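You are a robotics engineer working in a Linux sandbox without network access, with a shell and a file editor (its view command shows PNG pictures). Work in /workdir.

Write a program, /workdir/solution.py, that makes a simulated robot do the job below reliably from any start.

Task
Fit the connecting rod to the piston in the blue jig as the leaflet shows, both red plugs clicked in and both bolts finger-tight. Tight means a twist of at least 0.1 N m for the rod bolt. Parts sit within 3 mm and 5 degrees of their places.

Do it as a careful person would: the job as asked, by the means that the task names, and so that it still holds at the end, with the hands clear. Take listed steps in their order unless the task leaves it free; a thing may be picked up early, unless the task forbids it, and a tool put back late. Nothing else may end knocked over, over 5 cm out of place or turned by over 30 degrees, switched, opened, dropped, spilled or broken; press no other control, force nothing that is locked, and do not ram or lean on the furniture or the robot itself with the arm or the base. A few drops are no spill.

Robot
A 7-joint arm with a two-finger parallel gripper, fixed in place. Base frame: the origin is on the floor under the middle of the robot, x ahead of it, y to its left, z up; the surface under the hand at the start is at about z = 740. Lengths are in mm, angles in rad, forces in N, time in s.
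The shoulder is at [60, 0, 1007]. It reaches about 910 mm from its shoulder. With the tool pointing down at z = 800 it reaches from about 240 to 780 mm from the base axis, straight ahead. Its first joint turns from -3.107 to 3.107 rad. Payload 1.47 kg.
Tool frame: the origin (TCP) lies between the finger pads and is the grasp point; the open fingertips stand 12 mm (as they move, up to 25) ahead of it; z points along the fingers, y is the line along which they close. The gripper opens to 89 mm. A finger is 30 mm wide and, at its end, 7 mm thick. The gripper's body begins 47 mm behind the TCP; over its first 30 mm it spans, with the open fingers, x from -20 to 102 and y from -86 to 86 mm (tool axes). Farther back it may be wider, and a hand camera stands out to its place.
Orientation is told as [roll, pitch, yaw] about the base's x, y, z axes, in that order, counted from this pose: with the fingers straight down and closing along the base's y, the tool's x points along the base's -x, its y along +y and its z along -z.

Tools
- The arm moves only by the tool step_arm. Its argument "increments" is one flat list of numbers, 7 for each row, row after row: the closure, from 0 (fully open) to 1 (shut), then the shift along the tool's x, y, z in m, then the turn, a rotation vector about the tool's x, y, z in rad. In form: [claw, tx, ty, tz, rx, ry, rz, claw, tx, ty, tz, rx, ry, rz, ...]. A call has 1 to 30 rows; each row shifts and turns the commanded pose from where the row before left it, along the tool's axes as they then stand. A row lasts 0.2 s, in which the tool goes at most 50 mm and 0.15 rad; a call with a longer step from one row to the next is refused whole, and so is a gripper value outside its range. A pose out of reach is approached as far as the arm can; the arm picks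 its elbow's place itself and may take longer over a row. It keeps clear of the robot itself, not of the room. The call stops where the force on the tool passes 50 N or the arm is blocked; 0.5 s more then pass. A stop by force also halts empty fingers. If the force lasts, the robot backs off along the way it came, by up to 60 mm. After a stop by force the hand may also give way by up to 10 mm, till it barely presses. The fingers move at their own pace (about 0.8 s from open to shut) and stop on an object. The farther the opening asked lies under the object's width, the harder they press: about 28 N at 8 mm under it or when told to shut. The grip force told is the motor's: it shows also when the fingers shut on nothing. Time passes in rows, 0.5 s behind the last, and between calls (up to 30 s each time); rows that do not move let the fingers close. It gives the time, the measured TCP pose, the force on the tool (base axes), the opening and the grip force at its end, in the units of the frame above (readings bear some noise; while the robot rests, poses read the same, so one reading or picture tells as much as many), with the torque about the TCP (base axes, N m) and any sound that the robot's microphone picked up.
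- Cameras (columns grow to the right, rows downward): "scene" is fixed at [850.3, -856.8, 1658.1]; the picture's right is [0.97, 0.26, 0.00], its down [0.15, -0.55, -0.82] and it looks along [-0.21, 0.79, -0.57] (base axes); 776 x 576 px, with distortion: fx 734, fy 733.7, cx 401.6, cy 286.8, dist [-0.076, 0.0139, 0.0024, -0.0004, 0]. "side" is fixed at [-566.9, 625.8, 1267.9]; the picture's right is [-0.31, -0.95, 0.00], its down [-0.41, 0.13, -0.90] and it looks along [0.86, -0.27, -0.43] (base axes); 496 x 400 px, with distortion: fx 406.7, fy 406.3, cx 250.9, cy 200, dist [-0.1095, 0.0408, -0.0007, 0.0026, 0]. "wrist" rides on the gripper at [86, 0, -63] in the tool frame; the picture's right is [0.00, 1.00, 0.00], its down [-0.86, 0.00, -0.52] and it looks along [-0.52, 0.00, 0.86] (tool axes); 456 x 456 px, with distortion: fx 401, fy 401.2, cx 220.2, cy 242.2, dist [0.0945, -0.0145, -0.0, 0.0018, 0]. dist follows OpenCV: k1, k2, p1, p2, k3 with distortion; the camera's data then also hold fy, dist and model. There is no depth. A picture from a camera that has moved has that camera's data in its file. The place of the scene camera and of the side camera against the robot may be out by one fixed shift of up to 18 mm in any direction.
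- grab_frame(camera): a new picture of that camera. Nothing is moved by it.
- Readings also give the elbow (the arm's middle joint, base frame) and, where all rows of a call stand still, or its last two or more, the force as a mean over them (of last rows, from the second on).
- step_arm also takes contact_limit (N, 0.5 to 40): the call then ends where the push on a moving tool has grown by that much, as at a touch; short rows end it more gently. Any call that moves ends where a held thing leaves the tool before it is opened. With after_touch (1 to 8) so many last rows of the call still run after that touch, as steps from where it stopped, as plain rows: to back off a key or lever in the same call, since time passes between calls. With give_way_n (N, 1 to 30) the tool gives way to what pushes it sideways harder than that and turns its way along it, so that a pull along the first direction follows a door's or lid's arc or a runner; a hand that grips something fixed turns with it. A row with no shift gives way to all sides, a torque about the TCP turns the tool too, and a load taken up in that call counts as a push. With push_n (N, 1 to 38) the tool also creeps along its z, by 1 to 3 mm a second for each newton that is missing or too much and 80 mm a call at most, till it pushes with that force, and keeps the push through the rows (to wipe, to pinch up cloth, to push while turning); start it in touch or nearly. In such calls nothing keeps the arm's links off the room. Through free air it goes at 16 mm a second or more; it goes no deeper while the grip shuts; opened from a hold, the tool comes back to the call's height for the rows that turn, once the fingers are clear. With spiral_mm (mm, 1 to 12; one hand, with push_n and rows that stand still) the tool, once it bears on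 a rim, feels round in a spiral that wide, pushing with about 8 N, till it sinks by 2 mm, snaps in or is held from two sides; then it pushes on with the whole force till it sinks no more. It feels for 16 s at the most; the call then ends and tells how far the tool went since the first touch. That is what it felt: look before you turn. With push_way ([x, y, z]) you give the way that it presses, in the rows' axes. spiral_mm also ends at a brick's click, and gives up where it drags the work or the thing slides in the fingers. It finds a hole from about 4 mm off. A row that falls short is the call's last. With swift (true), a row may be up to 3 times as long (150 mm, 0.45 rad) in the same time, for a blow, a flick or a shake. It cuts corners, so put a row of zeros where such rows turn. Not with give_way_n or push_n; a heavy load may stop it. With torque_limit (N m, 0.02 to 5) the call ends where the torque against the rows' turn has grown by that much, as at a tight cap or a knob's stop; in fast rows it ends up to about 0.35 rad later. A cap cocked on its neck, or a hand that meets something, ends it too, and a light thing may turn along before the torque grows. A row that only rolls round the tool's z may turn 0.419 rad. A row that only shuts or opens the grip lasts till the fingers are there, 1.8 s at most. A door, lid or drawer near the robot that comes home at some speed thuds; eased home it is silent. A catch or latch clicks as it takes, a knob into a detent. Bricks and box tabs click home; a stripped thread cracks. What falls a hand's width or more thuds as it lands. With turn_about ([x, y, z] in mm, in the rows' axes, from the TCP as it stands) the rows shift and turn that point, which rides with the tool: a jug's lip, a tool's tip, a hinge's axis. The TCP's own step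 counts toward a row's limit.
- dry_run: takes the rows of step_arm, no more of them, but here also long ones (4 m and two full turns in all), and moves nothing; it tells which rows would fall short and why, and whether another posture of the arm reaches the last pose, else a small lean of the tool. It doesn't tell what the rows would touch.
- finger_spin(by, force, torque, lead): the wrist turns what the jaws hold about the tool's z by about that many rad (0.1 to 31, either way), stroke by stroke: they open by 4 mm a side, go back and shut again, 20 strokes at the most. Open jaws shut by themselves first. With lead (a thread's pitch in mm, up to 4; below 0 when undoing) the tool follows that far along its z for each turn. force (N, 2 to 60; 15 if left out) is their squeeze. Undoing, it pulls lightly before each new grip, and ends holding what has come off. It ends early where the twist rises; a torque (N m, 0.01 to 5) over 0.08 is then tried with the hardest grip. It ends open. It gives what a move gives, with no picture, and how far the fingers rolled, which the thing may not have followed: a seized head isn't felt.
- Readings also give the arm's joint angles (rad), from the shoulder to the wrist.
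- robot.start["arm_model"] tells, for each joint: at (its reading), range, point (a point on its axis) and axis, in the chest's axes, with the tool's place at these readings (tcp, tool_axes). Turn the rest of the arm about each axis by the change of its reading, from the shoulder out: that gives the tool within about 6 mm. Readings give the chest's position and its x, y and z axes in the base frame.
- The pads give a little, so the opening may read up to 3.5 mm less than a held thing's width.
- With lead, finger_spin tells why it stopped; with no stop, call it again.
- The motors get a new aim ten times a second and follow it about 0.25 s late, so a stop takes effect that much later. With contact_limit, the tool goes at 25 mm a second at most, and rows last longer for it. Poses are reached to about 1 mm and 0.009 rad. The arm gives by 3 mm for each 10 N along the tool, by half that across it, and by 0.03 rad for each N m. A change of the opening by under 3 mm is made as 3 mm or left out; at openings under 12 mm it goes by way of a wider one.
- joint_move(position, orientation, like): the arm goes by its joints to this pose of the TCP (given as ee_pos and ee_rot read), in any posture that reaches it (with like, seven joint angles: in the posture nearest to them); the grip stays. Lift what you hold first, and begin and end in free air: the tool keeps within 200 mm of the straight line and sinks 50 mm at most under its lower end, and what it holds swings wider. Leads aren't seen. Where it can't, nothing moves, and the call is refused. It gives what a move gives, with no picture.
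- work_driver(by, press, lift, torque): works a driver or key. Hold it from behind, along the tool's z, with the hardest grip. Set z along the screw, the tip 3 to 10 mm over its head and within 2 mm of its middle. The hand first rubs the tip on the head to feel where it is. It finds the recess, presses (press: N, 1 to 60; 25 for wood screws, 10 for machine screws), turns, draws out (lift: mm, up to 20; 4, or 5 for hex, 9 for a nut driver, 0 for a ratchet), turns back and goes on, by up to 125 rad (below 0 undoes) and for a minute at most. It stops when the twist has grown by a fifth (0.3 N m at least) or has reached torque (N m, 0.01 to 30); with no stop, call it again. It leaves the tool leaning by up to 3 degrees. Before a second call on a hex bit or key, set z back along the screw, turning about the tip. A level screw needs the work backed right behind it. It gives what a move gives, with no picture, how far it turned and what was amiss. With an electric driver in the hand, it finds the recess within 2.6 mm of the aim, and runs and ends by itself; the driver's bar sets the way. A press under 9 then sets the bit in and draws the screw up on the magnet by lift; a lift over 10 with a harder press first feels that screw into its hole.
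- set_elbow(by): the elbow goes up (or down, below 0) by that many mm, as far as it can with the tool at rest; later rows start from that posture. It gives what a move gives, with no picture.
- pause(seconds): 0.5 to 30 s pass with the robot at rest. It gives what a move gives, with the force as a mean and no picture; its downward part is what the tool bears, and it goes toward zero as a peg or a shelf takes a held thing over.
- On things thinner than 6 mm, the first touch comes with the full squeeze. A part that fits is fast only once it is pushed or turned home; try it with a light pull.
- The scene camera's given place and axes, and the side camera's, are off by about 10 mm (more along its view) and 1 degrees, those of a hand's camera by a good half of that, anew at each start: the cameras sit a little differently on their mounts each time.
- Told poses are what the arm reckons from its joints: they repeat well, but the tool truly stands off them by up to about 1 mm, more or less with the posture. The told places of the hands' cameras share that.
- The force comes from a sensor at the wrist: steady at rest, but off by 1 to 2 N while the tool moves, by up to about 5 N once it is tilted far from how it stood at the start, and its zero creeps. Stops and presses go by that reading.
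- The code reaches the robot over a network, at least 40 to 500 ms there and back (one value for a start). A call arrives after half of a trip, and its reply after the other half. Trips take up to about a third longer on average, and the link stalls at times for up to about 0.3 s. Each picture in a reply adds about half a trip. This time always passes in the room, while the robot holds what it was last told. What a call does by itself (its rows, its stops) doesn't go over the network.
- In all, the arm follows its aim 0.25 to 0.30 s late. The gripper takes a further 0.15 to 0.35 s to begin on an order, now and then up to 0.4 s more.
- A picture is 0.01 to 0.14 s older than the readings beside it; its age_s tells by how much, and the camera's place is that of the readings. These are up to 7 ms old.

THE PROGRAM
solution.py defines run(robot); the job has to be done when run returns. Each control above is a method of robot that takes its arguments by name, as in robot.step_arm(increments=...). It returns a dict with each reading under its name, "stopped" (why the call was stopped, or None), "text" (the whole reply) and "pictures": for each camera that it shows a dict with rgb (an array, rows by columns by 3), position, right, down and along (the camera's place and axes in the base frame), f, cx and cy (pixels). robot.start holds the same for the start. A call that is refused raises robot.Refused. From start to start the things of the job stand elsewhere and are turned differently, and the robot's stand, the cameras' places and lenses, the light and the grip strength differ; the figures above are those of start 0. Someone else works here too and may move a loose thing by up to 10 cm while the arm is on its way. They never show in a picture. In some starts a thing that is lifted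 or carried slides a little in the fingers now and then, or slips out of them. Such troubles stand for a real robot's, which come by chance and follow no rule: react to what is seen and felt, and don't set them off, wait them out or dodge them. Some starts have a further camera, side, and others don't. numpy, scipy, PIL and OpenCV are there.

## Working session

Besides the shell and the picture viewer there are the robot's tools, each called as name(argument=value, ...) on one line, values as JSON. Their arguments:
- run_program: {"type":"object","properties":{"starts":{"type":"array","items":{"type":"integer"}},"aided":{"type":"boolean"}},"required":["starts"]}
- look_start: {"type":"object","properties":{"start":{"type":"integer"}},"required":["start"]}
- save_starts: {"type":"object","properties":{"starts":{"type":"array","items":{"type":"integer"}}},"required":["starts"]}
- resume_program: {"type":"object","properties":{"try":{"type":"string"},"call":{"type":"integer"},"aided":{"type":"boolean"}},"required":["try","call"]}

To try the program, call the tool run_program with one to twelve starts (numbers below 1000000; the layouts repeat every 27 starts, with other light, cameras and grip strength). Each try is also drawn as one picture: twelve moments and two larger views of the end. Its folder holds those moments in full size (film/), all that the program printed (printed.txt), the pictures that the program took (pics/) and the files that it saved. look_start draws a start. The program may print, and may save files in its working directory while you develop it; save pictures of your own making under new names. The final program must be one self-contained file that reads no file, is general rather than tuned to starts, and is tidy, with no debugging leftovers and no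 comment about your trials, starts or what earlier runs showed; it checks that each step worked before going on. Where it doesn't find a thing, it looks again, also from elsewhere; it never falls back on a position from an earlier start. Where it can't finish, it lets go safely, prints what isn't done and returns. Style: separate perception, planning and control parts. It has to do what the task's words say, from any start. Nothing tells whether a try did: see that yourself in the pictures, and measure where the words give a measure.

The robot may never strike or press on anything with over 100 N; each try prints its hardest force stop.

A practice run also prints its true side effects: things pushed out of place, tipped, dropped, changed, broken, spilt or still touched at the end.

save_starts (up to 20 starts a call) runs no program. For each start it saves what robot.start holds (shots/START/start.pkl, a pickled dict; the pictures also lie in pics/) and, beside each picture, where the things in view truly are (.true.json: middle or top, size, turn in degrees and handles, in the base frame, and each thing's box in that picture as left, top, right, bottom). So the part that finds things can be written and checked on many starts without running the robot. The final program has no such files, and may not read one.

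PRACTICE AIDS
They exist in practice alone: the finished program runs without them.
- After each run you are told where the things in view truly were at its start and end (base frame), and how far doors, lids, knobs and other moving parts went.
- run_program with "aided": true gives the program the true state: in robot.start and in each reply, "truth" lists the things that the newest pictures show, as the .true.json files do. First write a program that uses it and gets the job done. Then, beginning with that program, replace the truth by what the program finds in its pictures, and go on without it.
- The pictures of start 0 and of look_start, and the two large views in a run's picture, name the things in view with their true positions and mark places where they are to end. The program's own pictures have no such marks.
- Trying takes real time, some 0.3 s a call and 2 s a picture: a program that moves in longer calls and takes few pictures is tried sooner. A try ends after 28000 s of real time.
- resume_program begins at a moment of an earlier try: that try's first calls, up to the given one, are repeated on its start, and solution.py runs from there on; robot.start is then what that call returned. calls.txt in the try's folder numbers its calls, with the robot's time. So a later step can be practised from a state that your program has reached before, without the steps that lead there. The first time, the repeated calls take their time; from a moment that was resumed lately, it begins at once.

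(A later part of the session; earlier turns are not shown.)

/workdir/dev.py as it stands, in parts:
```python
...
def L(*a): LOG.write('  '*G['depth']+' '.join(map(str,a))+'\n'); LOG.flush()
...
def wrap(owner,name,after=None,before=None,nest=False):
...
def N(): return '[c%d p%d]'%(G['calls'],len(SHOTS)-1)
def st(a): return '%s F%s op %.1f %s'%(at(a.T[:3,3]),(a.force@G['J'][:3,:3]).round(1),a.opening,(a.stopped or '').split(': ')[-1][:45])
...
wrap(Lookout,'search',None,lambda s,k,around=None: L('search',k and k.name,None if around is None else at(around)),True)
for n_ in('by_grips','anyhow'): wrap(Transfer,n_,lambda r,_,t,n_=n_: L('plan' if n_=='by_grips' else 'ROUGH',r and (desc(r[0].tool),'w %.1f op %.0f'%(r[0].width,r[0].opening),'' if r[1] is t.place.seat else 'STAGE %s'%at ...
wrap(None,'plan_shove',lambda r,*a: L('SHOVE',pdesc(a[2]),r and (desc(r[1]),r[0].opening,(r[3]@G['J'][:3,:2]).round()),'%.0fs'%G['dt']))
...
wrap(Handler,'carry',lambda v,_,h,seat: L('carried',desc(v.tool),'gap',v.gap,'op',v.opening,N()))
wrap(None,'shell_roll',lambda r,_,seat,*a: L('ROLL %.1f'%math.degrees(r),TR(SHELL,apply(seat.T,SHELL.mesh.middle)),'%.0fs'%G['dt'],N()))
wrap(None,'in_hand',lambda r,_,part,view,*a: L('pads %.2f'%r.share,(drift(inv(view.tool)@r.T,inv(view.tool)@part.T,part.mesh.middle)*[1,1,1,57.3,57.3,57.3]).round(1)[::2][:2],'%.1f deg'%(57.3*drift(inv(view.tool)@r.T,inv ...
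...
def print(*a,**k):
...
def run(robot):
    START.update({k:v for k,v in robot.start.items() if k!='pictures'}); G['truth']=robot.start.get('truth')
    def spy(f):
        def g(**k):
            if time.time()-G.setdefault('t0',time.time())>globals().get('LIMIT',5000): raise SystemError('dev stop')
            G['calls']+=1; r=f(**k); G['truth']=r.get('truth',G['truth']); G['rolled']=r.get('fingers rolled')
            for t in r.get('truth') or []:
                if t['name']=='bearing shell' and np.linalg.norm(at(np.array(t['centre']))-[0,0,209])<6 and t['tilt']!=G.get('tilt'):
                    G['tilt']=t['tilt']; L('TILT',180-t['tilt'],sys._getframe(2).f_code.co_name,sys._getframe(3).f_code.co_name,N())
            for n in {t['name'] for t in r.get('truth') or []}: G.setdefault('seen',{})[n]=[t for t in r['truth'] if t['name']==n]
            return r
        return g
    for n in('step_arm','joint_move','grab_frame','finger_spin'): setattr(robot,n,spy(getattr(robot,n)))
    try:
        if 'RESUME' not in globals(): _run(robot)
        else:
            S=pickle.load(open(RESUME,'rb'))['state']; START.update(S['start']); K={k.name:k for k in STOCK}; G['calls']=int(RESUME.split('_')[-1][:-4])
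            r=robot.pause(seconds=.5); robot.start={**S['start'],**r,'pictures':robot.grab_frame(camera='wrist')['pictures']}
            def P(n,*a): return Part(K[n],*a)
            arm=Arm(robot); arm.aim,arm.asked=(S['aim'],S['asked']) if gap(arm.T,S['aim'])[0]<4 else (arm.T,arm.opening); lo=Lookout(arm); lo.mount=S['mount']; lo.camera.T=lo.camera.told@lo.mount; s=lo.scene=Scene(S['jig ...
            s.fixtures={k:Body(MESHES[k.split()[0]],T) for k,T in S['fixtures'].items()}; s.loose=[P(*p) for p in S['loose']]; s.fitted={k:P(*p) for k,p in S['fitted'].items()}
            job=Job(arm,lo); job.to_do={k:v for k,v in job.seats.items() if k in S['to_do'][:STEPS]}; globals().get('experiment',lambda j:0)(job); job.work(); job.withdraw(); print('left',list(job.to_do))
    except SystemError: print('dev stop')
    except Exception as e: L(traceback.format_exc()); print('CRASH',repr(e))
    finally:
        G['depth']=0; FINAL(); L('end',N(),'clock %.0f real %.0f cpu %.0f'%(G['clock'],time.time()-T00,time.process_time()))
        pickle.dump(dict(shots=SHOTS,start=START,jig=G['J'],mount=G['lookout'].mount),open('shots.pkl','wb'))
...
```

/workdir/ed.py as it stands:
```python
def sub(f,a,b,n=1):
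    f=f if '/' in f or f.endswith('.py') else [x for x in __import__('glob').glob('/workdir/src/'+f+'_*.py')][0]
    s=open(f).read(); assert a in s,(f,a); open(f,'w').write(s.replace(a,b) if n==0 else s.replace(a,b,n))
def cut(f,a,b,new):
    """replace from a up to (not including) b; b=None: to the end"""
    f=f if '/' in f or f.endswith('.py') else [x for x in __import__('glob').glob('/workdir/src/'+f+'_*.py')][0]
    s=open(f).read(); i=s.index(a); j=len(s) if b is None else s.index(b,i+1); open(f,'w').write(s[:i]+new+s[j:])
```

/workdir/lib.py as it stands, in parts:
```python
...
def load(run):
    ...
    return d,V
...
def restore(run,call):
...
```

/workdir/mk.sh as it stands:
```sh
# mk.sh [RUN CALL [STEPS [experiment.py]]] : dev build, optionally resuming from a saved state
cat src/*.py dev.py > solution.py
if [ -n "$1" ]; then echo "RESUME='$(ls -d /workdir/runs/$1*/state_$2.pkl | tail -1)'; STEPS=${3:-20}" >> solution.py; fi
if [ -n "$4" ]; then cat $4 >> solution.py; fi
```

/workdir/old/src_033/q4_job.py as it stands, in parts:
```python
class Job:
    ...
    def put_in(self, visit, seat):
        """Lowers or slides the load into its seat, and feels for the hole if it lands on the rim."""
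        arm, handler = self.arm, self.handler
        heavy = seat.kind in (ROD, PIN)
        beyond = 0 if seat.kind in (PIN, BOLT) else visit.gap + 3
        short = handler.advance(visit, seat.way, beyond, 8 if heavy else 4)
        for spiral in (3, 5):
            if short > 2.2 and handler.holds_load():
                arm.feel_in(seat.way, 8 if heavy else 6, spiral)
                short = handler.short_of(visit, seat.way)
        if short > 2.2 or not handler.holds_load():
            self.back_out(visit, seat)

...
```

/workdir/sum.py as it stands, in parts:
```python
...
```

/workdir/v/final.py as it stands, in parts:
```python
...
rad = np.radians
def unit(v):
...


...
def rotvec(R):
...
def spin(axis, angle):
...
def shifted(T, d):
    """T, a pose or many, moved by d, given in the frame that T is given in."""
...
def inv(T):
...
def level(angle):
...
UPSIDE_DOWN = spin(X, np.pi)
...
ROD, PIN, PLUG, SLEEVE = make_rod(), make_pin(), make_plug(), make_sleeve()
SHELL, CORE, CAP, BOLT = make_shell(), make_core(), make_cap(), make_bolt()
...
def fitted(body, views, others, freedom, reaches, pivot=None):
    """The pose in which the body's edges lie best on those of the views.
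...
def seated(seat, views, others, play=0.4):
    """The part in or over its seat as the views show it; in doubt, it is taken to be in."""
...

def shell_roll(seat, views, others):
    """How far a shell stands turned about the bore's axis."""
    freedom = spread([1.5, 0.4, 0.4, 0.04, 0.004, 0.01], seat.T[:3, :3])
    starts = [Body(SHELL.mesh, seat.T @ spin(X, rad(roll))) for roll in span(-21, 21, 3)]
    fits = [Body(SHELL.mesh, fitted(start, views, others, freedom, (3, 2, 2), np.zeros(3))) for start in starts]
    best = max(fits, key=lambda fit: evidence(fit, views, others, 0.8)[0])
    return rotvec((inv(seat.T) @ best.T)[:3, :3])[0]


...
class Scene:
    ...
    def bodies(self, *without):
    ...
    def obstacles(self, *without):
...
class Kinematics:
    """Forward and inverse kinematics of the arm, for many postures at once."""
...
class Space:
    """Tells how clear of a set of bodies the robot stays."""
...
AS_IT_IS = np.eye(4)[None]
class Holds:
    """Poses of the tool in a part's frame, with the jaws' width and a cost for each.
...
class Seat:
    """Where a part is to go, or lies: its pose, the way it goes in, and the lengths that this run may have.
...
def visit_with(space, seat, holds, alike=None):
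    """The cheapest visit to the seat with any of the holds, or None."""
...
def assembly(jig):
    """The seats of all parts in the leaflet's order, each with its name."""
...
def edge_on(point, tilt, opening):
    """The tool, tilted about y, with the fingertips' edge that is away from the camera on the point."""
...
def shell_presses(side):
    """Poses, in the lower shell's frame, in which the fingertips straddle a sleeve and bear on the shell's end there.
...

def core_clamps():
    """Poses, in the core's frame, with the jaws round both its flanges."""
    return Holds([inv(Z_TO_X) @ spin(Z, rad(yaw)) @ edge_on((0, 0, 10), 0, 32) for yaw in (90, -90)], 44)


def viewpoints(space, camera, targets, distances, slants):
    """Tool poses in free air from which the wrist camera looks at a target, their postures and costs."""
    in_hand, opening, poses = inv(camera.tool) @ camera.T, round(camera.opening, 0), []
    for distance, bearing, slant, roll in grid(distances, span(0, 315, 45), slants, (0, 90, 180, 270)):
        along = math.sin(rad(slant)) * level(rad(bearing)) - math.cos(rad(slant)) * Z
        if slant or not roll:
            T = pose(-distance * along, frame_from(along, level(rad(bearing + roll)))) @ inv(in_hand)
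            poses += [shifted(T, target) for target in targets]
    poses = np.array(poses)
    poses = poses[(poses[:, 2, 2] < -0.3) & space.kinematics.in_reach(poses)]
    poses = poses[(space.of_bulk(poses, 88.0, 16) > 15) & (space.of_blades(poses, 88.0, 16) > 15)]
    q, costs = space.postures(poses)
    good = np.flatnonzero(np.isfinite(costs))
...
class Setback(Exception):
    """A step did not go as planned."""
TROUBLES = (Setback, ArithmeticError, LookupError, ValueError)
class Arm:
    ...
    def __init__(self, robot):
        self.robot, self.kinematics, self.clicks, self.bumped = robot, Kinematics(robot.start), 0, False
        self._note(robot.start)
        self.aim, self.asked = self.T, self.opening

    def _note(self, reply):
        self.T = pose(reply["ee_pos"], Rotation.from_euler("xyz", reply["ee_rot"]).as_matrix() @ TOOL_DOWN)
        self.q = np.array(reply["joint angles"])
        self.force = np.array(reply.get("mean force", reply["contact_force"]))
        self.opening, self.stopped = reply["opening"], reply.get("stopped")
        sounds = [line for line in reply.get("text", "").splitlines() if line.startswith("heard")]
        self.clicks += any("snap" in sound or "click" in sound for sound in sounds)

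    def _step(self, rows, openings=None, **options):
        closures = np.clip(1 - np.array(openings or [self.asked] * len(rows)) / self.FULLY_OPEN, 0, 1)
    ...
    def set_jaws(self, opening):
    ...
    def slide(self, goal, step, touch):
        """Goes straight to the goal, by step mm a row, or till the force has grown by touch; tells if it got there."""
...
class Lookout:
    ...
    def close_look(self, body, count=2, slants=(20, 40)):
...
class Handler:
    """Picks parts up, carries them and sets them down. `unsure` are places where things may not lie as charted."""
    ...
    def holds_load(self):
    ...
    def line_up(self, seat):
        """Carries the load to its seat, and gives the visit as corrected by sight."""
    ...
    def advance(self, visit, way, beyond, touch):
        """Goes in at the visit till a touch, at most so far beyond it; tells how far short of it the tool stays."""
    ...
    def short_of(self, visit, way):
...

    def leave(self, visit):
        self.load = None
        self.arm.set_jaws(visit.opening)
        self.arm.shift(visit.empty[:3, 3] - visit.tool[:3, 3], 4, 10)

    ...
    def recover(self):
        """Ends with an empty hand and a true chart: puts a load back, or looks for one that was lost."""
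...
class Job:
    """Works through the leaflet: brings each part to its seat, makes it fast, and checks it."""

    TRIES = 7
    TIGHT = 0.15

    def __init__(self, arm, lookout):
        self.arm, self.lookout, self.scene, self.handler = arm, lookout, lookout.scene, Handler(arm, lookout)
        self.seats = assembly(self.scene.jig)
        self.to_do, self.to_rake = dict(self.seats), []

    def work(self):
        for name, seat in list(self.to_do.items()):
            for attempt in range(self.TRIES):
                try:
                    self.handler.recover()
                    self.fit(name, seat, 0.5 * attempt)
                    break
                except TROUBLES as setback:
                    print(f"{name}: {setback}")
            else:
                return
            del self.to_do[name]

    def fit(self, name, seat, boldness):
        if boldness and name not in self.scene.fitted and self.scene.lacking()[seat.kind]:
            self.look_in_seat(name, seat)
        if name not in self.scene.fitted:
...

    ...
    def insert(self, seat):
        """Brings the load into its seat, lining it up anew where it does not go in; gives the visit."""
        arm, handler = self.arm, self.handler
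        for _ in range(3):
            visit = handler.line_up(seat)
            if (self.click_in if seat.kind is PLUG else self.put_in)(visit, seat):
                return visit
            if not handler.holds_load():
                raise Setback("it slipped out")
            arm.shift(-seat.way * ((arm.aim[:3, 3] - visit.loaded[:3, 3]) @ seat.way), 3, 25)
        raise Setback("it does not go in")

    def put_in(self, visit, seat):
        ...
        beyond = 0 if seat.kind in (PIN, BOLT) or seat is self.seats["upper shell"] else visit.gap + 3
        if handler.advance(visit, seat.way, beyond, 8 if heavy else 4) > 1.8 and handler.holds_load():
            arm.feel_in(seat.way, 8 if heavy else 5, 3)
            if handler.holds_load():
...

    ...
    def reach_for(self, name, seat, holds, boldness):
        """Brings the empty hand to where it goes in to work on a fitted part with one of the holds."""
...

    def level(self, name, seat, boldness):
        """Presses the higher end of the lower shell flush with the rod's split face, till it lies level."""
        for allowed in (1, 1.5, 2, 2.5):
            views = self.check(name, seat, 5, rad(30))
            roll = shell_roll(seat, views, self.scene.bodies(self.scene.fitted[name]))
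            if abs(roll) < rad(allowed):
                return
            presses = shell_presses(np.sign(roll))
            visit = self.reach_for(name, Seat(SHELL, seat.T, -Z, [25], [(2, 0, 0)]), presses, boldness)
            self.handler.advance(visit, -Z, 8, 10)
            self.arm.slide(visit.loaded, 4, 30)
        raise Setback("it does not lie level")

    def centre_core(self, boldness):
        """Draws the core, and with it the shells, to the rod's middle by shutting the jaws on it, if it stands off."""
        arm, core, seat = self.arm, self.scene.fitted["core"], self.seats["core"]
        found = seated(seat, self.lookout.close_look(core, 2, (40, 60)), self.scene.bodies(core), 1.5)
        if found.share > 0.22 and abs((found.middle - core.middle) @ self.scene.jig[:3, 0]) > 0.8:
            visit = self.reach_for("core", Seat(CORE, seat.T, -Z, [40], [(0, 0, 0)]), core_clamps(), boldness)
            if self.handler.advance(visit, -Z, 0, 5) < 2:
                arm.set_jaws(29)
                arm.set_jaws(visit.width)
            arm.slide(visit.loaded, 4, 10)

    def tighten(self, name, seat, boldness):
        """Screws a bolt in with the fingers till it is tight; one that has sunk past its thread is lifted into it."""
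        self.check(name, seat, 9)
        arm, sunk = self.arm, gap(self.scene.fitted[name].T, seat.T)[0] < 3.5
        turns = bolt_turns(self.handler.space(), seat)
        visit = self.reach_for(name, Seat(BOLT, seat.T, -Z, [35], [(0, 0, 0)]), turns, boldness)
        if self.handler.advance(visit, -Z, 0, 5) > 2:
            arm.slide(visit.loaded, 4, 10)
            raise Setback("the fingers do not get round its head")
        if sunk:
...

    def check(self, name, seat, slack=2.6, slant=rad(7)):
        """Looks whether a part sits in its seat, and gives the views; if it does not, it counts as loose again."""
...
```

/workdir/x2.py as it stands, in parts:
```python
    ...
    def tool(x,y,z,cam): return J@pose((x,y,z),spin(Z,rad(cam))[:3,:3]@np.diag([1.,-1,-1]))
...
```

```bash
cd /workdir && rm -rf old/src_070 && cp -r src old/src_070 && cat > /tmp/e.py <<'EOF'
from ed import *
sub('d6','''def shell_roll(seat, views, others):
    """How far a shell stands turned about the bore's axis."""''','''def shell_offset(seat, views, others):
    """How far a shell stands shifted along the bore's axis, and turned about it."""''')
sub('d6','''    return rotvec((inv(seat.T) @ best.T)[:3, :3])[0]
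''','''    offset = inv(seat.T) @ best.T
    return offset[0, 3], rotvec(offset[:3, :3])[0]
''')
sub('p5','''def core_clamps():''','''def shell_clamps():
    """Poses, in the lower shell's frame, with the jaws round it and the rod's big end."""
    return Holds([UPSIDE_DOWN @ spin(Z, rad(yaw)) @ edge_on((0, 0, -25), 0, 24) for yaw in (90, -90)], 36)


def core_clamps():''')
sub('p5','''for yaw in (90, -90)], 44)
''','''for yaw in (90, -90)], 44)


def pecks(kind, tool):
    """The shifts by which to try again, in that order, when the core or a bolt has landed on a rim.

    The core can only be off along its axis; a bolt is mostly off the way it swivels between the pads.
    """
    across = unit(tool[:3, 1] * [1, 1, 0])
    if kind is CORE:
        return np.outer((1.4, -1.4, 2.8, -2.8), across)
    ahead = np.cross(across, Z) * np.copysign(1, np.cross(across, Z) @ tool[:3, 2])
    steps = ((2, 0), (-2.2, 0), (1.1, 2), (1.1, -2), (-1.1, 2), (-1.1, -2), (4.2, 0), (-4.4, 0))
    return np.array(steps) @ [ahead, across]
''')
sub('q1','''        self.robot, self.kinematics, self.clicks, self.bumped = robot, Kinematics(robot.start), 0, False
''','''        self.robot, self.kinematics = robot, Kinematics(robot.start)
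        self.clicks, self.thuds, self.bumped = 0, 0, False
''')
sub('q1','''        self.clicks += any("snap" in sound or "click" in sound for sound in sounds)
''','''        self.clicks += any("snap" in sound or "click" in sound for sound in sounds)
        self.thuds += any("thud" in sound for sound in sounds)
''')
sub('q3','''    def leave(self, visit):''','''    def peck(self, visit, way):
        """Lifts the load off a rim and tries it at places close by; moves the visit to where it sinks in, if any."""
        arm, rim = self.arm, self.short_of(visit, way)
        for offset in pecks(self.load.kind, visit.tool):
            arm.shift(-way * (rim + 3 - self.short_of(visit, way)), 3, 20)
            arm.slide(shifted(visit.tool, offset - way * (rim + 3)), 2, 10)
            arm.shift(way * 8, 1.2, 4)
            if not self.holds_load():
                break
            if self.short_of(visit, way) < max(rim - 2.5, 1.8):
                visit.shift(offset)
                return True
        return False

    def leave(self, visit):''')
cut('q4','    def work(self):','    def fit(self','''    def work(self):
        """Does the steps in their order; where a part would not go onto another, that one is seen to again."""
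        setbacks = collections.Counter()
        while self.to_do and setbacks[self.to_do[0]] < self.TRIES:
            name = self.to_do[0]
            try:
                self.handler.recover()
                self.fit(name, self.seats[name], 0.5 * setbacks[name])
                del self.to_do[0]
            except TROUBLES as setback:
                print(f"{name}: {setback}")
                setbacks[name] += 1
                if name in self.BENEATH and self.handler.holds_load():
                    self.to_do.insert(0, self.BENEATH[name])

''')
sub('q4','''    TIGHT = 0.15
''','''    TIGHT = 0.15
    BENEATH = {"core": "lower shell", "cap": "upper shell"}
''')
sub('q4','self.to_do, self.to_rake = dict(self.seats), []','self.to_do, self.to_rake = list(self.seats), []')
sub('q4','''        arm, handler = self.arm, self.handler
        for _ in range(3):
            visit = handler.line_up(seat)
            if (self.click_in if seat.kind is PLUG else self.put_in)(visit, seat):
                return visit
            if not handler.holds_load():
                raise Setback("it slipped out")
            arm.shift(-seat.way * ((arm.aim[:3, 3] - visit.loaded[:3, 3]) @ seat.way), 3, 25)
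''','''        arm, handler, thuds = self.arm, self.handler, self.arm.thuds
        for _ in range(3):
            visit = handler.line_up(seat)
            went_in = (self.click_in if seat.kind is PLUG else self.put_in)(visit, seat)
            something_fell = arm.thuds > thuds and seat.kind in (CORE, CAP)
            if went_in and not something_fell:
                return visit
            if not handler.holds_load():
                raise Setback("it slipped out")
            arm.shift(-seat.way * ((arm.aim[:3, 3] - visit.loaded[:3, 3]) @ seat.way), 3, 25)
            if something_fell:
                raise Setback("something fell as it went in")
''')
sub('q4','''        if handler.advance(visit, seat.way, beyond, 8 if heavy else 4) > 1.8 and handler.holds_load():
            arm.feel_in''','''        short = handler.advance(visit, seat.way, beyond, 8 if heavy else 4)
        if seat.kind is CORE and short > 1.8 or seat.kind is BOLT and short + visit.gap > 33:
            if not (handler.holds_load() and handler.peck(visit, seat.way)):
                return False
            short = handler.advance(visit, seat.way, beyond, 4)
        if short > 1.8 and seat.kind is not CORE and handler.holds_load():
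            arm.feel_in''')
cut('q4','    def level(self','    def tighten(self','''    def level(self, name, seat, boldness):
        """Draws the lower shell to the rod's middle, and presses its higher end flush with the split face."""
        for allowed in (1, 1.25, 1.5, 2, 2.5):
            views = self.check(name, seat, 6, rad(30))
            shift, roll = shell_offset(seat, views, self.scene.bodies(self.scene.fitted[name]))
            if abs(shift) > max(allowed, 1.3):
                self.clamp(name, shell_clamps(), 24, boldness)
            elif abs(roll) > rad(allowed):
                presses = shell_presses(np.sign(roll))
                visit = self.reach_for(name, Seat(SHELL, seat.T, -Z, [25], [(2, 0, 0)]), presses, boldness)
                self.handler.advance(visit, -Z, 8, 10)
                self.arm.slide(visit.loaded, 4, 30)
            else:
                return
        raise Setback("it does not lie level")

    def centre_core(self, boldness):
        """Draws the core, and with it the shells, to the rod's middle if it stands off."""
        core, seat = self.scene.fitted["core"], self.seats["core"]
        found = seated(seat, self.lookout.close_look(core, 2, (40, 60)), self.scene.bodies(core), 1.5)
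        if found.share > 0.22 and abs((found.middle - core.middle) @ self.scene.jig[:3, 0]) > 0.8:
            self.clamp("core", core_clamps(), 32, boldness)

    def clamp(self, name, holds, width, boldness):
        """Centres a fitted part of that width by shutting the jaws on it and opening them again."""
        arm, seat = self.arm, self.seats[name]
        visit = self.reach_for(name, Seat(seat.kind, seat.T, -Z, [42], [(0, 0, 0)]), holds, boldness)
        if self.handler.advance(visit, -Z, 0, 5) < 2:
            arm.set_jaws(width - 3)
            arm.set_jaws(visit.width)
        arm.slide(visit.loaded, 4, 10)

''')
EOF
python /tmp/e.py && python - <<'EOF'
s=open('/workdir/dev.py').read()
s=s.replace("wrap(None,'shell_roll',lambda r,_,seat,*a: L('ROLL %.1f'%math.degrees(r),","wrap(Handler,'peck',lambda r,p,h,v,w: L('PECK',r,((v.tool[:3,3]-p)@G['J'][:3,:3]).round(1),st(h.arm),N()),lambda h,v,w:v.tool[:3,3])\nwrap(Job,'clamp',lambda r,_,j,n,*a: L('CLAMP',n,N()))\nwrap(None,'shell_offset',lambda r,_,seat,*a: L('ROLL %.1f shift %.1f'%(math.degrees(r[1]),r[0]),")
s=s.replace("job.to_do={k:v for k,v in job.seats.items() if k in S['to_do'][:STEPS]}","job.to_do=list(S['to_do'][:STEPS])")
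open('/workdir/dev.py','w').write(s)
s=open('/workdir/sum.py').read()
s=s.replace("'ROUGH',","'ROUGH','PECK','CLAMP','spiral',")
open('/workdir/sum.py','w').write(s)
EOF
cat src/*.py > v/final.py && python chk.py v/final.py && awk 'length>120' v/final.py; grep -n "to_do" src/*.py; cat lib.py | tail -30
cat > t76.py <<'EOF'
from lib import *
for run in sys.argv[1:]:
    fs=sorted(glob.glob(f'runs/{run}*/state_*.pkl'),key=lambda f:int(f.split('_')[-1][:-4]))
    f=[f for f in fs if pickle.load(open(f,'rb'))['state']['to_do'][0]=='core'][0]
    kin,s=restore(run,int(f.split('_')[-1][:-4])); seat=assembly(s.jig)['lower shell']
    sp=Space(kin,s.obstacles(s.fitted['lower shell']))
    v=visit_with(sp,Seat(SHELL,seat.T,-Z,[42],[(0,0,0)]),shell_clamps(),AS_IT_IS)
    print(run,v and ((inv(s.jig)@v.tool).round(2)[:3].tolist(),(inv(s.jig)@v.loaded)[:3,3].round(),(pecks(BOLT,v.tool)@s.jig[:3,:3]).round(1)[:3].tolist(),(pecks(CORE,v.tool)@s.jig[:3,:3]).round(1)[:1].tolist()))
EOF
export OMP_NUM_THREADS=1 OPENBLAS_NUM_THREADS=1; python t76.py 070_start150 070_start148 070_start149 070_start151 069_start144 069_start145 069_start146 069_start147 061_start113 061_start115 060_start119 059_start107 059_start109
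```

```text
used once: ['__len__', '__getitem__']
dups []
src/q4_job.py:11:        self.to_do, self.to_rake = list(self.seats), []
src/q4_job.py:16:        while self.to_do and setbacks[self.to_do[0]] < self.TRIES:
src/q4_job.py:17:            name = self.to_do[0]
src/q4_job.py:21:                del self.to_do[0]
src/q4_job.py:26:                    self.to_do.insert(0, self.BENEATH[name])
src/q4_job.py:266:    print(f"Not done: {', '.join(job.to_do)}." if job.to_do else "All parts are fitted.")
    fixed={n:Body(M[n],T) for n,T in F.items()}; fixed.update(jig=Body(JIG,J),piston=Body(PISTON,J),room=Body(ROOM,J))
    parts=[Part(KINDS[n],T) for n,T in P if apply(inv(J),T[:3,3])[0]>-400 and apply(inv(J),T[:3,3])[0]<610][:11]+[Part(ROD,F['stand']@pose([0,0,STAND_HEIGHT]))]
    for p in parts:
        T=laid_down(p,J[2,3],rad(25),3.5)
        if T is not None: p.T,p.lying=T,True
    return Kinematics(pickle.load(open(f'/workdir/shots/{st}/start.pkl','rb'))),J,fixed,parts
def desc(T,jig):
    L=inv(jig)@T; return 'tilt %2.0f lean %3.0f cam %4.0f'%(np.degrees(np.arccos(np.clip(-L[2,2],-1,1))),np.degrees(np.arcsin(L[2,1])),np.degrees(heading(L[:3,0])))
def state_at(st,name):
    K,jig,fixed,parts=scene_of(st); done=[]
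    for n,seat in assembly(jig).items():
        c=[p for p in parts if p.kind is seat.kind]
        if seat.kind is SHELL: c.sort(key=lambda p:-p.T[2,2]*seat.T[2,2])
        if seat.kind is PLUG: c.sort(key=lambda p:-p.T[:3,2]@seat.T[:3,2])
        parts.remove(c[0])
        if n==name: return jig,Space(K,[*fixed.values(),*parts,*done]),c[0],seat
        done.append(Part(seat.kind,seat.T))
def plan_transfer(space,jig,part,seat,b):
    t=Transfer(space,jig,part,seat,b); return t.has_way_in and (t.by_grips() or t.anyhow())
MESHES={'jig':JIG,'piston':PISTON,'stand':STAND,'wide':WIDE_BOARD,'narrow':NARROW_BOARD,'leaflet':LEAFLET}
def restore(run,call):
    S=pickle.load(open(sorted(glob.glob(f'/workdir/runs/{run}*/state_{call}.pkl'))[-1],'rb'))['state']; s=Scene(S['jig']); s.white=S['white']
    s.fixtures={k:Body(MESHES[k.split()[0]],T) for k,T in S['fixtures'].items()}; s.loose=[Part(KINDS[p[0]],*p[1:]) for p in S['loose']]; s.fitted={k:Part(KINDS[p[0]],*p[1:]) for k,p in S['fitted'].items()}
    return Kinematics(S['start']),s
def nearest_piece(bodies,T,op,J):
    o=[]
    for nm,b in zip(('blades','links','body','camera','wrist'),[blades(op),*bulk(op)]):
        P=apply(T,b.centres); D=np.array([x.mesh.distance(apply(inv(x.T),P),80)-b.radii for x in bodies]); i,j=np.unravel_index(D.argmin(),D.shape)
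        o.append('%s %.1f ball %s r%d at %s'%(nm,D.min(),b.centres[j].round(),b.radii[j],apply(inv(J),P[j]).round()))
    return '\n'.join(o)
070_start150 ([[-0.0, 1.0, 0.0, 0.0], [1.0, 0.0, -0.0, 0.0], [-0.0, -0.0, -1.0, 196.02]], array([  0.,  -0., 238.]), [[0.0, -2.0, -0.0], [-0.0, 2.2, 0.0], [2.0, -1.1, -0.0]], [[1.4, 0.0, -0.0]])
070_start148 ([[-0.0, 1.0, 0.0, 0.0], [1.0, 0.0, -0.0, -0.0], [-0.0, -0.0, -1.0, 196.02]], array([ -0.,  -0., 238.]), [[0.0, -2.0, -0.0], [-0.0, 2.2, 0.0], [2.0, -1.1, 0.0]], [[1.4, -0.0, 0.0]])
070_start149 ([[0.0, 1.0, -0.0, 0.0], [1.0, 0.0, -0.0, -0.0], [-0.0, 0.0, -1.0, 196.02]], array([  0.,   0., 238.]), [[-0.0, 2.0, -0.0], [0.0, -2.2, 0.0], [2.0, 1.1, -0.0]], [[1.4, -0.0, -0.0]])
070_start151 ([[-0.0, 1.0, -0.0, 0.0], [1.0, 0.0, -0.0, 0.0], [-0.0, 0.0, -1.0, 196.02]], array([  0.,   0., 238.]), [[-0.0, 2.0, -0.0], [0.0, -2.2, 0.0], [2.0, 1.1, -0.0]], [[1.4, -0.0, -0.0]])
069_start144 ([[0.0, 1.0, 0.0, 0.0], [1.0, 0.0, -0.0, 0.0], [-0.0, -0.0, -1.0, 196.02]], array([  0.,  -0., 238.]), [[0.0, -2.0, -0.0], [-0.0, 2.2, 0.0], [2.0, -1.1, -0.0]], [[1.4, 0.0, -0.0]])
069_start145 ([[-0.0, 1.0, 0.0, 0.0], [1.0, -0.0, -0.0, 0.0], [-0.0, -0.0, -1.0, 196.02]], array([ -0.,   0., 238.]), [[-0.0, 2.0, -0.0], [0.0, -2.2, 0.0], [2.0, 1.1, -0.0]], [[1.4, 0.0, 0.0]])
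069_start146 ([[-0.0, 1.0, -0.0, 0.0], [1.0, 0.0, -0.0, 0.0], [-0.0, 0.0, -1.0, 196.02]], array([ -0.,   0., 238.]), [[-0.0, 2.0, -0.0], [0.0, -2.2, 0.0], [2.0, 1.1, 0.0]], [[1.4, 0.0, 0.0]])
069_start147 ([[-0.0, 1.0, -0.0, 0.0], [1.0, 0.0, -0.0, 0.0], [-0.0, 0.0, -1.0, 196.02]], array([ -0.,  -0., 238.]), [[0.0, -2.0, -0.0], [-0.0, 2.2, 0.0], [2.0, -1.1, 0.0]], [[1.4, -0.0, 0.0]])
061_start113 ([[-0.0, 1.0, 0.0, 0.0], [1.0, 0.0, -0.0, -0.0], [-0.0, -0.0, -1.0, 196.02]], array([ -0.,  -0., 238.]), [[0.0, -2.0, -0.0], [-0.0, 2.2, 0.0], [2.0, -1.1, 0.0]], [[1.4, -0.0, 0.0]])
061_start115 ([[-0.0, 1.0, 0.0, 0.0], [1.0, 0.0, -0.0, 0.0], [-0.0, -0.0, -1.0, 196.02]], array([ -0.,   0., 238.]), [[-0.0, 2.0, -0.0], [0.0, -2.2, 0.0], [2.0, 1.1, -0.0]], [[1.4, 0.0, 0.0]])
060_start119 ([[0.0, 1.0, -0.0, 0.0], [1.0, 0.0, -0.0, 0.0], [-0.0, 0.0, -1.0, 196.02]], array([  0.,   0., 238.]), [[-0.0, 2.0, -0.0], [0.0, -2.2, 0.0], [2.0, 1.1, -0.0]], [[1.4, -0.0, -0.0]])
059_start107 ([[-0.0, 1.0, 0.0, 0.0], [1.0, -0.0, -0.0, 0.0], [-0.0, 0.0, -1.0, 196.02]], array([ -0.,  -0., 238.]), [[0.0, -2.0, -0.0], [-0.0, 2.2, 0.0], [2.0, -1.1, 0.0]], [[1.4, -0.0, 0.0]])
059_start109 ([[-0.0, 1.0, 0.0, 0.0], [1.0, 0.0, -0.0, 0.0], [-0.0, -0.0, -1.0, 196.02]], array([ -0.,   0., 238.]), [[-0.0, 2.0, -0.0], [0.0, -2.2, 0.0], [2.0, 1.1, 0.0]], [[1.4, 0.0, 0.0]])
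```

```bash
cd /workdir && cat > e_back.py <<'EOF'
def experiment(job): job.to_do.insert(0,'lower shell')
EOF
sh mk.sh 070_start150 524 20 e_back.py && tail -3 solution.py
```

```text
wrap(Handler,'holds_firmly',lambda r,_,h: r or L('!!! not firm',gap(h.load.hold,h.load.origin.hold),N()))
RESUME='/workdir/runs/070_start150/state_524.pkl'; STEPS=20
def experiment(job): job.to_do.insert(0,'lower shell')
```

resume_program(try="070_start150", call=524, aided=true)

```text
start 150: the program ran to its end; ended at 1835 s after 281 calls; force stops 0; side effects: none; picture: runs/071_start150/film.png
truly, at the start (base frame, mm): connecting rod middle [430.0, -229.0, 831.0], turned -109.0 degrees; rod bearing cap middle [385.0, -530.0, 757.0], turned -69.0 degrees; bare piston middle [486.0, -90.0, 790.0], turned -90.0 degrees; gudgeon pin middle [440.0, -4.0, 754.0], turned 3.0 degrees; bearing shell middle [594.0, -519.0, 753.0], turned 177.0 degrees; bearing shell middle [541.0, -448.0, 753.0], turned -100.0 degrees; yellow transit core middle [617.0, -410.0, 767.0], turned 78.0 degrees; dowel sleeve middle [617.0, -87.0, 748.0], turned -40.0 degrees; dowel sleeve middle [607.0, -164.0, 748.0], turned 55.0 degrees; red pin plug middle [445.0, 111.0, 767.0], turned 73.0 degrees; red pin plug middle [386.0, -362.0, 767.0], turned 83.0 degrees; rod bolt middle [552.0, 170.0, 755.0], turned -54.0 degrees; rod bolt middle [390.0, 214.0, 751.0], turned 99.0 degrees; orange rod stand middle [439.0, -232.0, 816.0], turned -109.0 degrees; wide parts board middle [466.0, 111.0, 759.0], turned -100.0 degrees
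truly, at the end (base frame, mm): connecting rod middle [486.0, -90.0, 859.0], turned -91.0 degrees; rod bearing cap middle [486.0, -90.0, 953.0], turned 89.0 degrees; bare piston middle [486.0, -90.0, 790.0], turned -90.0 degrees; gudgeon pin middle [486.0, -91.0, 801.0], turned 90.0 degrees; bearing shell middle [485.0, -89.0, 923.0], turned -91.0 degrees; bearing shell middle [486.0, -90.0, 949.0], turned -91.0 degrees; yellow transit core middle [486.0, -90.0, 935.0], turned -91.0 degrees; dowel sleeve middle [449.0, -89.0, 937.0], turned 84.0 degrees; red pin plug middle [486.0, -53.0, 801.0], turned 0.0 degrees; red pin plug middle [486.0, -127.0, 801.0], turned 0.0 degrees; rod bolt middle [449.0, -89.0, 947.0], turned -131.0 degrees; rod bolt middle [522.0, -90.0, 947.0], turned -67.0 degrees; orange rod stand middle [439.0, -232.0, 816.0], turned -109.0 degrees; wide parts board middle [466.0, 111.0, 759.0], turned -100.0 degrees
left []
```

```bash
cd /workdir && grep -v "stroke False\|confirm\|jig seen\|^  left\|plan (" runs/071_start150/log.txt | cut -c1-150
```

```text
== lower shell 0.0 [c525 p-1] clock 1240 real 742 cpu 1
  check 0.60 [-1.   0.5  0.5] r[-0.7 -0.4  0.3] true [-1. -0. -0.] tilt 1 [c531 p1]
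  ROLL -0.8 shift -1.0 true [-1. -0.  0.] tilt 1 0s [c531 p1]
== core 0.0 [c531 p1] clock 1248 real 747 cpu 2
  picked op 32.0 refit 0.5 mm 0.0 deg [c551 p5]
  carried [  0.   -0.3 220.8] tilt 0 lean 0 cam 90 gap 0 op 40.0 [c555 p5]
  pads 0.35 [0.2 0.1] -0.0 deg true [-2.  0.  0.] tilt 41 p6
  touch 4 [ -1.   -0.3 220.3] F[ 0.7 -0.1  0.1] op 32.0 the force on the tool changed by as much as w to go 1.8 [c559 p6]
  advanced short -1.2 [ -1.   -0.3 220.3] F[ 0.7 -0.1  0.1] op 32.0 the force on the tool changed by as much as w [c559 p6]
  check 0.48 [-2.4  0.5  0.6] r[-0.  -0.7  0.2] true [ 1. -1. -2.] tilt 42 [c567 p8]
  check 0.48 [-2.1  0.5  0.1] r[-0.  -0.2  0.4] true [ 1. -0. -1.] tilt 42 [c573 p10]
  advanced short -0.2 [ -0.1   0.4 231. ] F[ 0.7  0.2 -0.1] op 44.0  [c579 p11]
  CLAMP core [c582 p11]
== upper shell 0.0 [c582 p11] clock 1349 real 812 cpu 5
  picked op 23.6 refit 0.2 mm 0.0 deg [c599 p15]
  carried [  0.  -12.  250.1] tilt 0 lean -0 cam 90 gap 12.5 op 31.7 [c602 p15]
  pads 0.67 [0.1 0. ] -0.1 deg true [ 1.  0. -0.] tilt 180 p16
  advanced short -0.8 [  0.5 -11.  249.6] F[ 0.5  0.4 -0.4] op 23.6  [c606 p16]
  TILT 1 rest set_jaws [c607 p16]
  check 0.64 [0.2 0.1 0.1] r[ 0.6 -0.2  0.1] true [ 0.  0. -0.] tilt 179 [c614 p18]
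== cap 0.0 [c614 p18] clock 1414 real 857 cpu 9
  picked op 24.0 refit 0.6 mm 0.2 deg [c630 p22]
  carried [  0.   -0.1 250.4] tilt 0 lean -0 cam 90 gap 1.5 op 32.0 [c633 p22]
  pads 0.66 [0.5 0.4] 0.1 deg true [ 1.  0. -1.] tilt 1 p23
  touch 4 [  1.1   0.2 249.7] F[ 0.6  0.4 -2.3] op 24.0 the force on the tool changed by as much as w to go 2.5 [c637 p23]
  advanced short -2.0 [  1.1   0.2 249.7] F[ 0.6  0.4 -2.3] op 24.0 the force on the tool changed by as much as w [c637 p23]
  check 0.65 [0.9 0.8 0.2] r[ 0.1 -0.5 -0.5] true [-0.  0. -0.] tilt 0 [c646 p25]
  check 0.64 [-0.6  0.1 -0.4] r[-0.   0.1 -0.2] true [ 0. -0. -1.] tilt 41 [c654 p27]
== rear bolt 0.0 [c654 p27] clock 1488 real 920 cpu 12
  picked op 13.2 refit 0.3 mm 0.1 deg [c673 p31]
  carried [ 18.   36.5 252.6] tilt 75 lean -0 cam -0 gap 8 op 21.6 [c676 p31]
  pads 0.59 [-0.9 -0.6] 6.0 deg true [ 0. -0. -0.] tilt 6 p32
  carried [ 21.3  36.4 249.5] tilt 81 lean -1 cam 6 gap 8 op 21.6 [c679 p32]
  advanced short -0.3 [ 21.1  37.2 249.4] F[-0.  -0.1 -1.2] op 13.2  [c683 p33]
  check 0.55 [-0.4  0.5  5.2] r[-0.7  0.8  0. ] true [ 1.  0. -1.] tilt 0 [c695 p35]
  advanced short -0.4 [  0.2  36.9 251.9] F[ 0.5  0.6 -0.6] op 22.0  [c700 p36]
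  stroke True q7 -1.70 [  0.4  36.  251.6] F[-0.1  1.  -0.8] op 21.2  3.5 s real 6
  stroke True q7 -1.62 [  0.4  36.1 251.6] F[ 0.5  0.9 -0.5] op 22.0  3.2 s real 5
  screw True None [  0.3  36.  251.6] F[ 0.6  1.1 -0.6] op 22.0  [c719 p36]
  check 0.60 [ 0.5 -0.2  0.6] r[ 0.4  0.2 -0. ] true [ 0. -0. -1.] tilt 0 [c727 p38]
== front bolt 0.0 [c727 p38] clock 1653 real 1085 cpu 20
  true_up 2.6 0.003 -> 0.8 0.003
  picked op 14.8 refit 0.8 mm 0.1 deg [c755 p42]
  carried [ 18.4 -41.4 248.6] tilt 30 lean -0 cam -15 gap 8 op 21.6 [c760 p42]
  pads 0.61 [-0.4 -0.3] -0.0 deg true [-0.  0. -1.] tilt 1 p43
  advanced short -0.7 [ 18.4 -41.2 247.6] F[ 0.6  0.7 -1.1] op 14.8  [c764 p43]
  check 0.56 [-1.  -0.3  4.7] r[-0.6  0.3  0. ] true [ 1. -0. -0.] tilt 0 [c772 p45]
  advanced short -0.9 [  0.5 -36.4 252.5] F[ 0.3  0.8 -0.5] op 21.2  [c777 p46]
  stroke True q7 -1.58 [  0.7 -36.8 252.6] F[ 0.8  0.4 -0.5] op 21.2  3.2 s real 6
  stroke True q7 -1.52 [  0.6 -36.9 252.6] F[ 0.3  0.7 -0.7] op 22.4  3.2 s real 5
  screw True None [  0.7 -37.  252.6] F[ 0.6  0.5 -0.5] op 22.4  [c796 p46]
  check 0.62 [-0.4 -0.1  0.5] r[-0.5 -0.1 -0. ] true [-0. -0. -1.] tilt 0 [c803 p48]
FINAL pin [1 0 0]/160; lower shell [ 0 -1  0]/1; core [ 1  0 -1]/40; upper shell [1 0 0]/179;
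end [c804 p48] clock 1835 real 1245 cpu 29
```

```bash
cd /workdir && cat > e_peck.py <<'EOF'
def experiment(job):
    job.to_do.insert(0,'lower shell')
    job.clamp('lower shell',shell_clamps(),24,0)
    line_up=Handler.line_up; errs={CORE:[(2.6,0,0)],BOLT:[(1.0,2.2,0),(-2.6,-.5,0)]}
    def off(h,seat):
        v=line_up(h,seat)
        if errs.get(seat.kind):
            e=G['J'][:3,:3]@errs[seat.kind].pop(0); v.shift(e); h.arm.shift(e,2,10)
        return v
    Handler.line_up=off
EOF
sh mk.sh 070_start150 524 20 e_peck.py
```

```text
(no output)
```

resume_program(try="070_start150", call=524, aided=true)

```text
start 150: the program ran to its end; ended at 1905 s after 333 calls; force stops 0; side effects: none; picture: runs/072_start150/film.png
truly, at the start (base frame, mm): connecting rod middle [430.0, -229.0, 831.0], turned -109.0 degrees; rod bearing cap middle [385.0, -530.0, 757.0], turned -69.0 degrees; bare piston middle [486.0, -90.0, 790.0], turned -90.0 degrees; gudgeon pin middle [440.0, -4.0, 754.0], turned 3.0 degrees; bearing shell middle [594.0, -519.0, 753.0], turned 177.0 degrees; bearing shell middle [541.0, -448.0, 753.0], turned -100.0 degrees; yellow transit core middle [617.0, -410.0, 767.0], turned 78.0 degrees; dowel sleeve middle [617.0, -87.0, 748.0], turned -40.0 degrees; dowel sleeve middle [607.0, -164.0, 748.0], turned 55.0 degrees; red pin plug middle [445.0, 111.0, 767.0], turned 73.0 degrees; red pin plug middle [386.0, -362.0, 767.0], turned 83.0 degrees; rod bolt middle [552.0, 170.0, 755.0], turned -54.0 degrees; rod bolt middle [390.0, 214.0, 751.0], turned 99.0 degrees; orange rod stand middle [439.0, -232.0, 816.0], turned -109.0 degrees; wide parts board middle [466.0, 111.0, 759.0], turned -100.0 degrees
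truly, at the end (base frame, mm): connecting rod middle [486.0, -90.0, 859.0], turned -90.0 degrees; rod bearing cap middle [486.0, -90.0, 953.0], turned 90.0 degrees; bare piston middle [486.0, -90.0, 790.0], turned -90.0 degrees; bearing shell middle [487.0, -90.0, 923.0], turned -91.0 degrees; bearing shell middle [485.0, -90.0, 949.0], turned -90.0 degrees; yellow transit core middle [486.0, -90.0, 935.0], turned -91.0 degrees; dowel sleeve middle [449.0, -90.0, 937.0], turned 86.0 degrees; dowel sleeve middle [522.0, -90.0, 937.0], turned 73.0 degrees; red pin plug middle [486.0, -53.0, 801.0], turned 0.0 degrees; red pin plug middle [486.0, -127.0, 801.0], turned 0.0 degrees; rod bolt middle [450.0, -89.0, 947.0], turned -136.0 degrees; rod bolt middle [523.0, -90.0, 947.0], turned -82.0 degrees; orange rod stand middle [439.0, -232.0, 816.0], turned -109.0 degrees; wide parts board middle [466.0, 111.0, 759.0], turned -100.0 degrees
left []
```

```bash
cd /workdir && grep -v "stroke False\|confirm\|jig seen\|^  left\|plan (\|picked" runs/072_start150/log.txt | cut -c1-130
```

```text
advanced short -0.4 [  0.4   0.5 195.9] F[ 0.7  0.1 -0. ] op 36.0  [c532 p0]
CLAMP lower shell [c535 p0]
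== lower shell 0.0 [c535 p0] clock 1262 real 17 cpu 1
  check 0.69 [-0.1  0.4 -0. ] r[-0.5  0.1 -0.4] true [ 1. -0.  0.] tilt 1 [c541 p2]
  ROLL -0.5 shift -0.1 true [ 1. -0.  0.] tilt 1 0s [c541 p2]
== core 0.0 [c541 p2] clock 1270 real 23 cpu 2
  carried [  0.   -0.1 220.7] tilt 0 lean 0 cam 90 gap 0 op 40.0 [c563 p6]
  pads 0.37 [0.1 0. ] 0.0 deg true [-1.  0. -1.] tilt 41 p7
  touch 4 [  2.   -0.4 220.7] F[0.6 0.  0.1] op 32.0 the force on the tool changed by as much as w to go 2.5 [c568 p7]
  advanced short -0.6 [  2.   -0.4 220.7] F[0.6 0.  0.1] op 32.0 the force on the tool changed by as much as w [c568 p7]
  check 0.47 [ 1.2  0.1 -0. ] r[-0.   0.3 -0.3] true [ 0. -0. -1.] tilt 42 [c576 p9]
  check 0.46 [0.8 0.5 0.4] r[-0.  -0.   0.1] true [ 1. -1. -1.] tilt 42 [c582 p11]
  true_up 1.0 0.005 -> 1.0 0.005
  advanced short -1.0 [ -0.5  -0.2 229.9] F[ 0.6  0.3 -0.2] op 44.0  [c589 p12]
  CLAMP core [c592 p12]
== upper shell 0.0 [c592 p12] clock 1372 real 92 cpu 5
  carried [  0.  -11.9 250. ] tilt 0 lean -0 cam 90 gap 12.5 op 31.7 [c612 p16]
  pads 0.70 [-0.2 -0.2] -0.0 deg true [ 1.  0. -1.] tilt 180 p17
  advanced short -0.7 [  0.7 -11.9 249.7] F[ 0.8  0.4 -0.5] op 23.6  [c616 p17]
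  TILT 0 rest set_jaws [c617 p17]
  check 0.64 [ 0.2 -0.2 -0. ] r[ 0.4 -0.1 -0.2] true [ 0.  0. -0.] tilt 180 [c624 p19]
== cap 0.0 [c624 p19] clock 1434 real 136 cpu 9
  carried [  0.    0.5 250.7] tilt 0 lean -0 cam 90 gap 1.5 op 32.0 [c643 p23]
  pads 0.66 [0.2 0.2] -0.2 deg true [ 0.  0. -0.] tilt 0 p24
  touch 4 [  1.    0.6 249.6] F[ 0.6  0.5 -2.4] op 24.0 the force on the tool changed by as much as w to go 2.5 [c647 p24]
  advanced short -2.0 [  1.    0.6 249.6] F[ 0.6  0.5 -2.4] op 24.0 the force on the tool changed by as much as w [c647 p24]
  check 0.62 [0.7 0.8 0.2] r[ 0.  -0.3 -0.2] true [ 0.  0. -0.] tilt 0 [c656 p26]
  check 0.63 [-0.  -0.2 -0.4] r[-0.  -0.2  0. ] true [ 1.  0. -1.] tilt 40 [c664 p28]
== rear bolt 0.0 [c664 p28] clock 1508 real 200 cpu 12
  carried [ 17.9  36.5 252.9] tilt 75 lean -0 cam -0 gap 8 op 21.6 [c686 p32]
  pads 0.50 [-0.8 -0.5] 0.0 deg true [ 1. -0. -1.] tilt 8 p33
  touch 4 [ 18.3  39.4 281.3] F[ 0.1 -0.1 -0.4] op 13.2 the force on the tool changed by as much as w to go 15.1 [c690 p33]
  advanced short 29.1 [ 18.3  39.4 281.3] F[ 0.1 -0.1 -0.4] op 13.2 the force on the tool changed by as much as w [c690 p33]
  TILT 1 slide g [c693 p33]
  touch 4 [ 16.2  39.4 281.4] F[ 0.2  0.1 -0.6] op 13.2 the force on the tool changed by as much as w to go 5.1 [c693 p33]
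  touch 4 [ 20.6  39.1 281.5] F[-0.   0.2 -0.7] op 13.2 the force on the tool changed by as much as w to go 5.2 [c696 p33]
  touch 4 [ 17.2  37.7 281.1] F[-0.1 -0.  -0.6] op 13.2 the force on the tool changed by as much as w to go 4.8 [c699 p33]
  touch 4 [ 17.5  41.9 281.5] F[ 0.2  0.3 -0.3] op 13.2 the force on the tool changed by as much as w to go 5.2 [c702 p33]
  touch 4 [ 19.3  38.  281.4] F[ 0.1  0.4 -0.7] op 13.2 the force on the tool changed by as much as w to go 5.1 [c705 p33]
  touch 4 [ 19.1  42.  281.6] F[ 0.3  0.6 -0.4] op 13.2 the force on the tool changed by as much as w to go 5.3 [c708 p33]
  touch 4 [ 14.3  40.  281.4] F[ 0.2  0.3 -0.6] op 13.2 the force on the tool changed by as much as w to go 5.1 [c711 p33]
  touch 4 [ 23.4  39.5 281.3] F[ 0.5  0.5 -0.4] op 13.2 the force on the tool changed by as much as w to go 5.1 [c714 p33]
  PECK False [0. 0. 0.] [ 23.4  39.5 281.3] F[ 0.5  0.5 -0.4] op 13.2 the force on the tool changed by as much as w [c714 p33]
  carried [ 17.1  31.9 252. ] tilt 75 lean 0 cam -15 gap 8 op 21.6 [c716 p33]
  pads 0.60 [ 0.7 -1.3] 9.0 deg true [ 0.  0. -0.] tilt 9 p34
  carried [ 21.2  31.3 249.3] tilt 84 lean -0 cam -12 gap 8 op 21.6 [c720 p34]
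  touch 4 [ 19.2  31.5 278.4] F[ 0.2  0.6 -0.2] op 13.2 the force on the tool changed by as much as w to go 15.0 [c724 p35]
  advanced short 29.0 [ 19.2  31.5 278.4] F[ 0.2  0.6 -0.2] op 13.2 the force on the tool changed by as much as w [c724 p35]
  touch 4 [ 17.1  31.7 278.4] F[ 0.6  0.3 -0.6] op 13.2 the force on the tool changed by as much as w to go 5.0 [c727 p35]
  PECK True [ 2.1 -0.6 -0. ] [ 21.   30.9 273.7] F[ 0.5  0.3 -1.4] op 13.2  [c730 p35]
  advanced short -0.0 [ 20.7  30.9 249.4] F[-0.   0.6 -1.1] op 13.2  [c732 p35]
  check 0.55 [0.1 0.7 5.3] r[-0.4  0.3  0. ] true [ 1. -0. -1.] tilt 0 [c743 p37]
  advanced short -0.0 [  0.2  36.2 252.6] F[ 0.4  0.9 -0.8] op 22.0  [c749 p38]
  TILT 2 stroke g [c753 p38]
  stroke True q7 -1.45 [  0.4  36.4 252.4] F[ 0.1  0.6 -0.4] op 21.2  3.6 s real 6
  stroke True q7 -1.37 [  0.2  36.4 252.3] F[ 0.7  0.7 -0.3] op 22.0  3.2 s real 5
  screw True None [  0.3  36.3 252.2] F[ 0.5  0.9 -0.3] op 22.0  [c768 p38]
  check 0.59 [ 0.3 -0.2  0.4] r[ 0.3  0.2 -0. ] true [ 0. -0. -1.] tilt 0 [c776 p40]
== front bolt 0.0 [c776 p40] clock 1720 real 432 cpu 20
  true_up 2.5 0.006 -> 0.6 0.007
  carried [ 19.2 -41.6 248.9] tilt 30 lean -0 cam -15 gap 8 op 21.6 [c809 p44]
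  pads 0.61 [-0.7 -0.6] -0.0 deg true [ 0.  0. -0.] tilt 2 p45
  carried [ 19.6 -41.1 248. ] tilt 30 lean -0 cam -15 gap 8 op 21.6 [c812 p45]
  advanced short -0.1 [ 20.  -41.  247.4] F[ 0.4  0.5 -1. ] op 14.4  [c816 p46]
  check 0.58 [0.4 0.2 5.5] r[-0.1  0.5  0. ] true [ 0.  0. -1.] tilt 0 [c824 p48]
  advanced short -0.3 [  0.8 -36.7 252.6] F[ 0.6  1.  -0.5] op 22.0  [c829 p49]
  TILT 3 stroke g [c831 p49]
  stroke True q7 -1.54 [  1.8 -36.8 252.2] F[ 0.5  1.  -0.9] op 22.4  3.3 s real 6
  stroke True q7 -1.46 [  1.3 -36.9 252.1] F[ 0.7  0.6 -0.5] op 22.0  3.0 s real 5
  screw True None [  1.  -36.4 252.3] F[ 0.8  0.6 -0.4] op 22.0  [c848 p49]
  check 0.61 [-0.2 -0.1  0.4] r[-0.7 -0.1 -0. ] true [-0.  1. -1.] tilt 0 [c855 p51]
FINAL pin [0 0 0]/161; lower shell [1 1 0]/3; core [ 1  0 -1]/39; upper shell [ 1 -1  0]/177;
end [c856 p51] clock 1905 real 583 cpu 29
```

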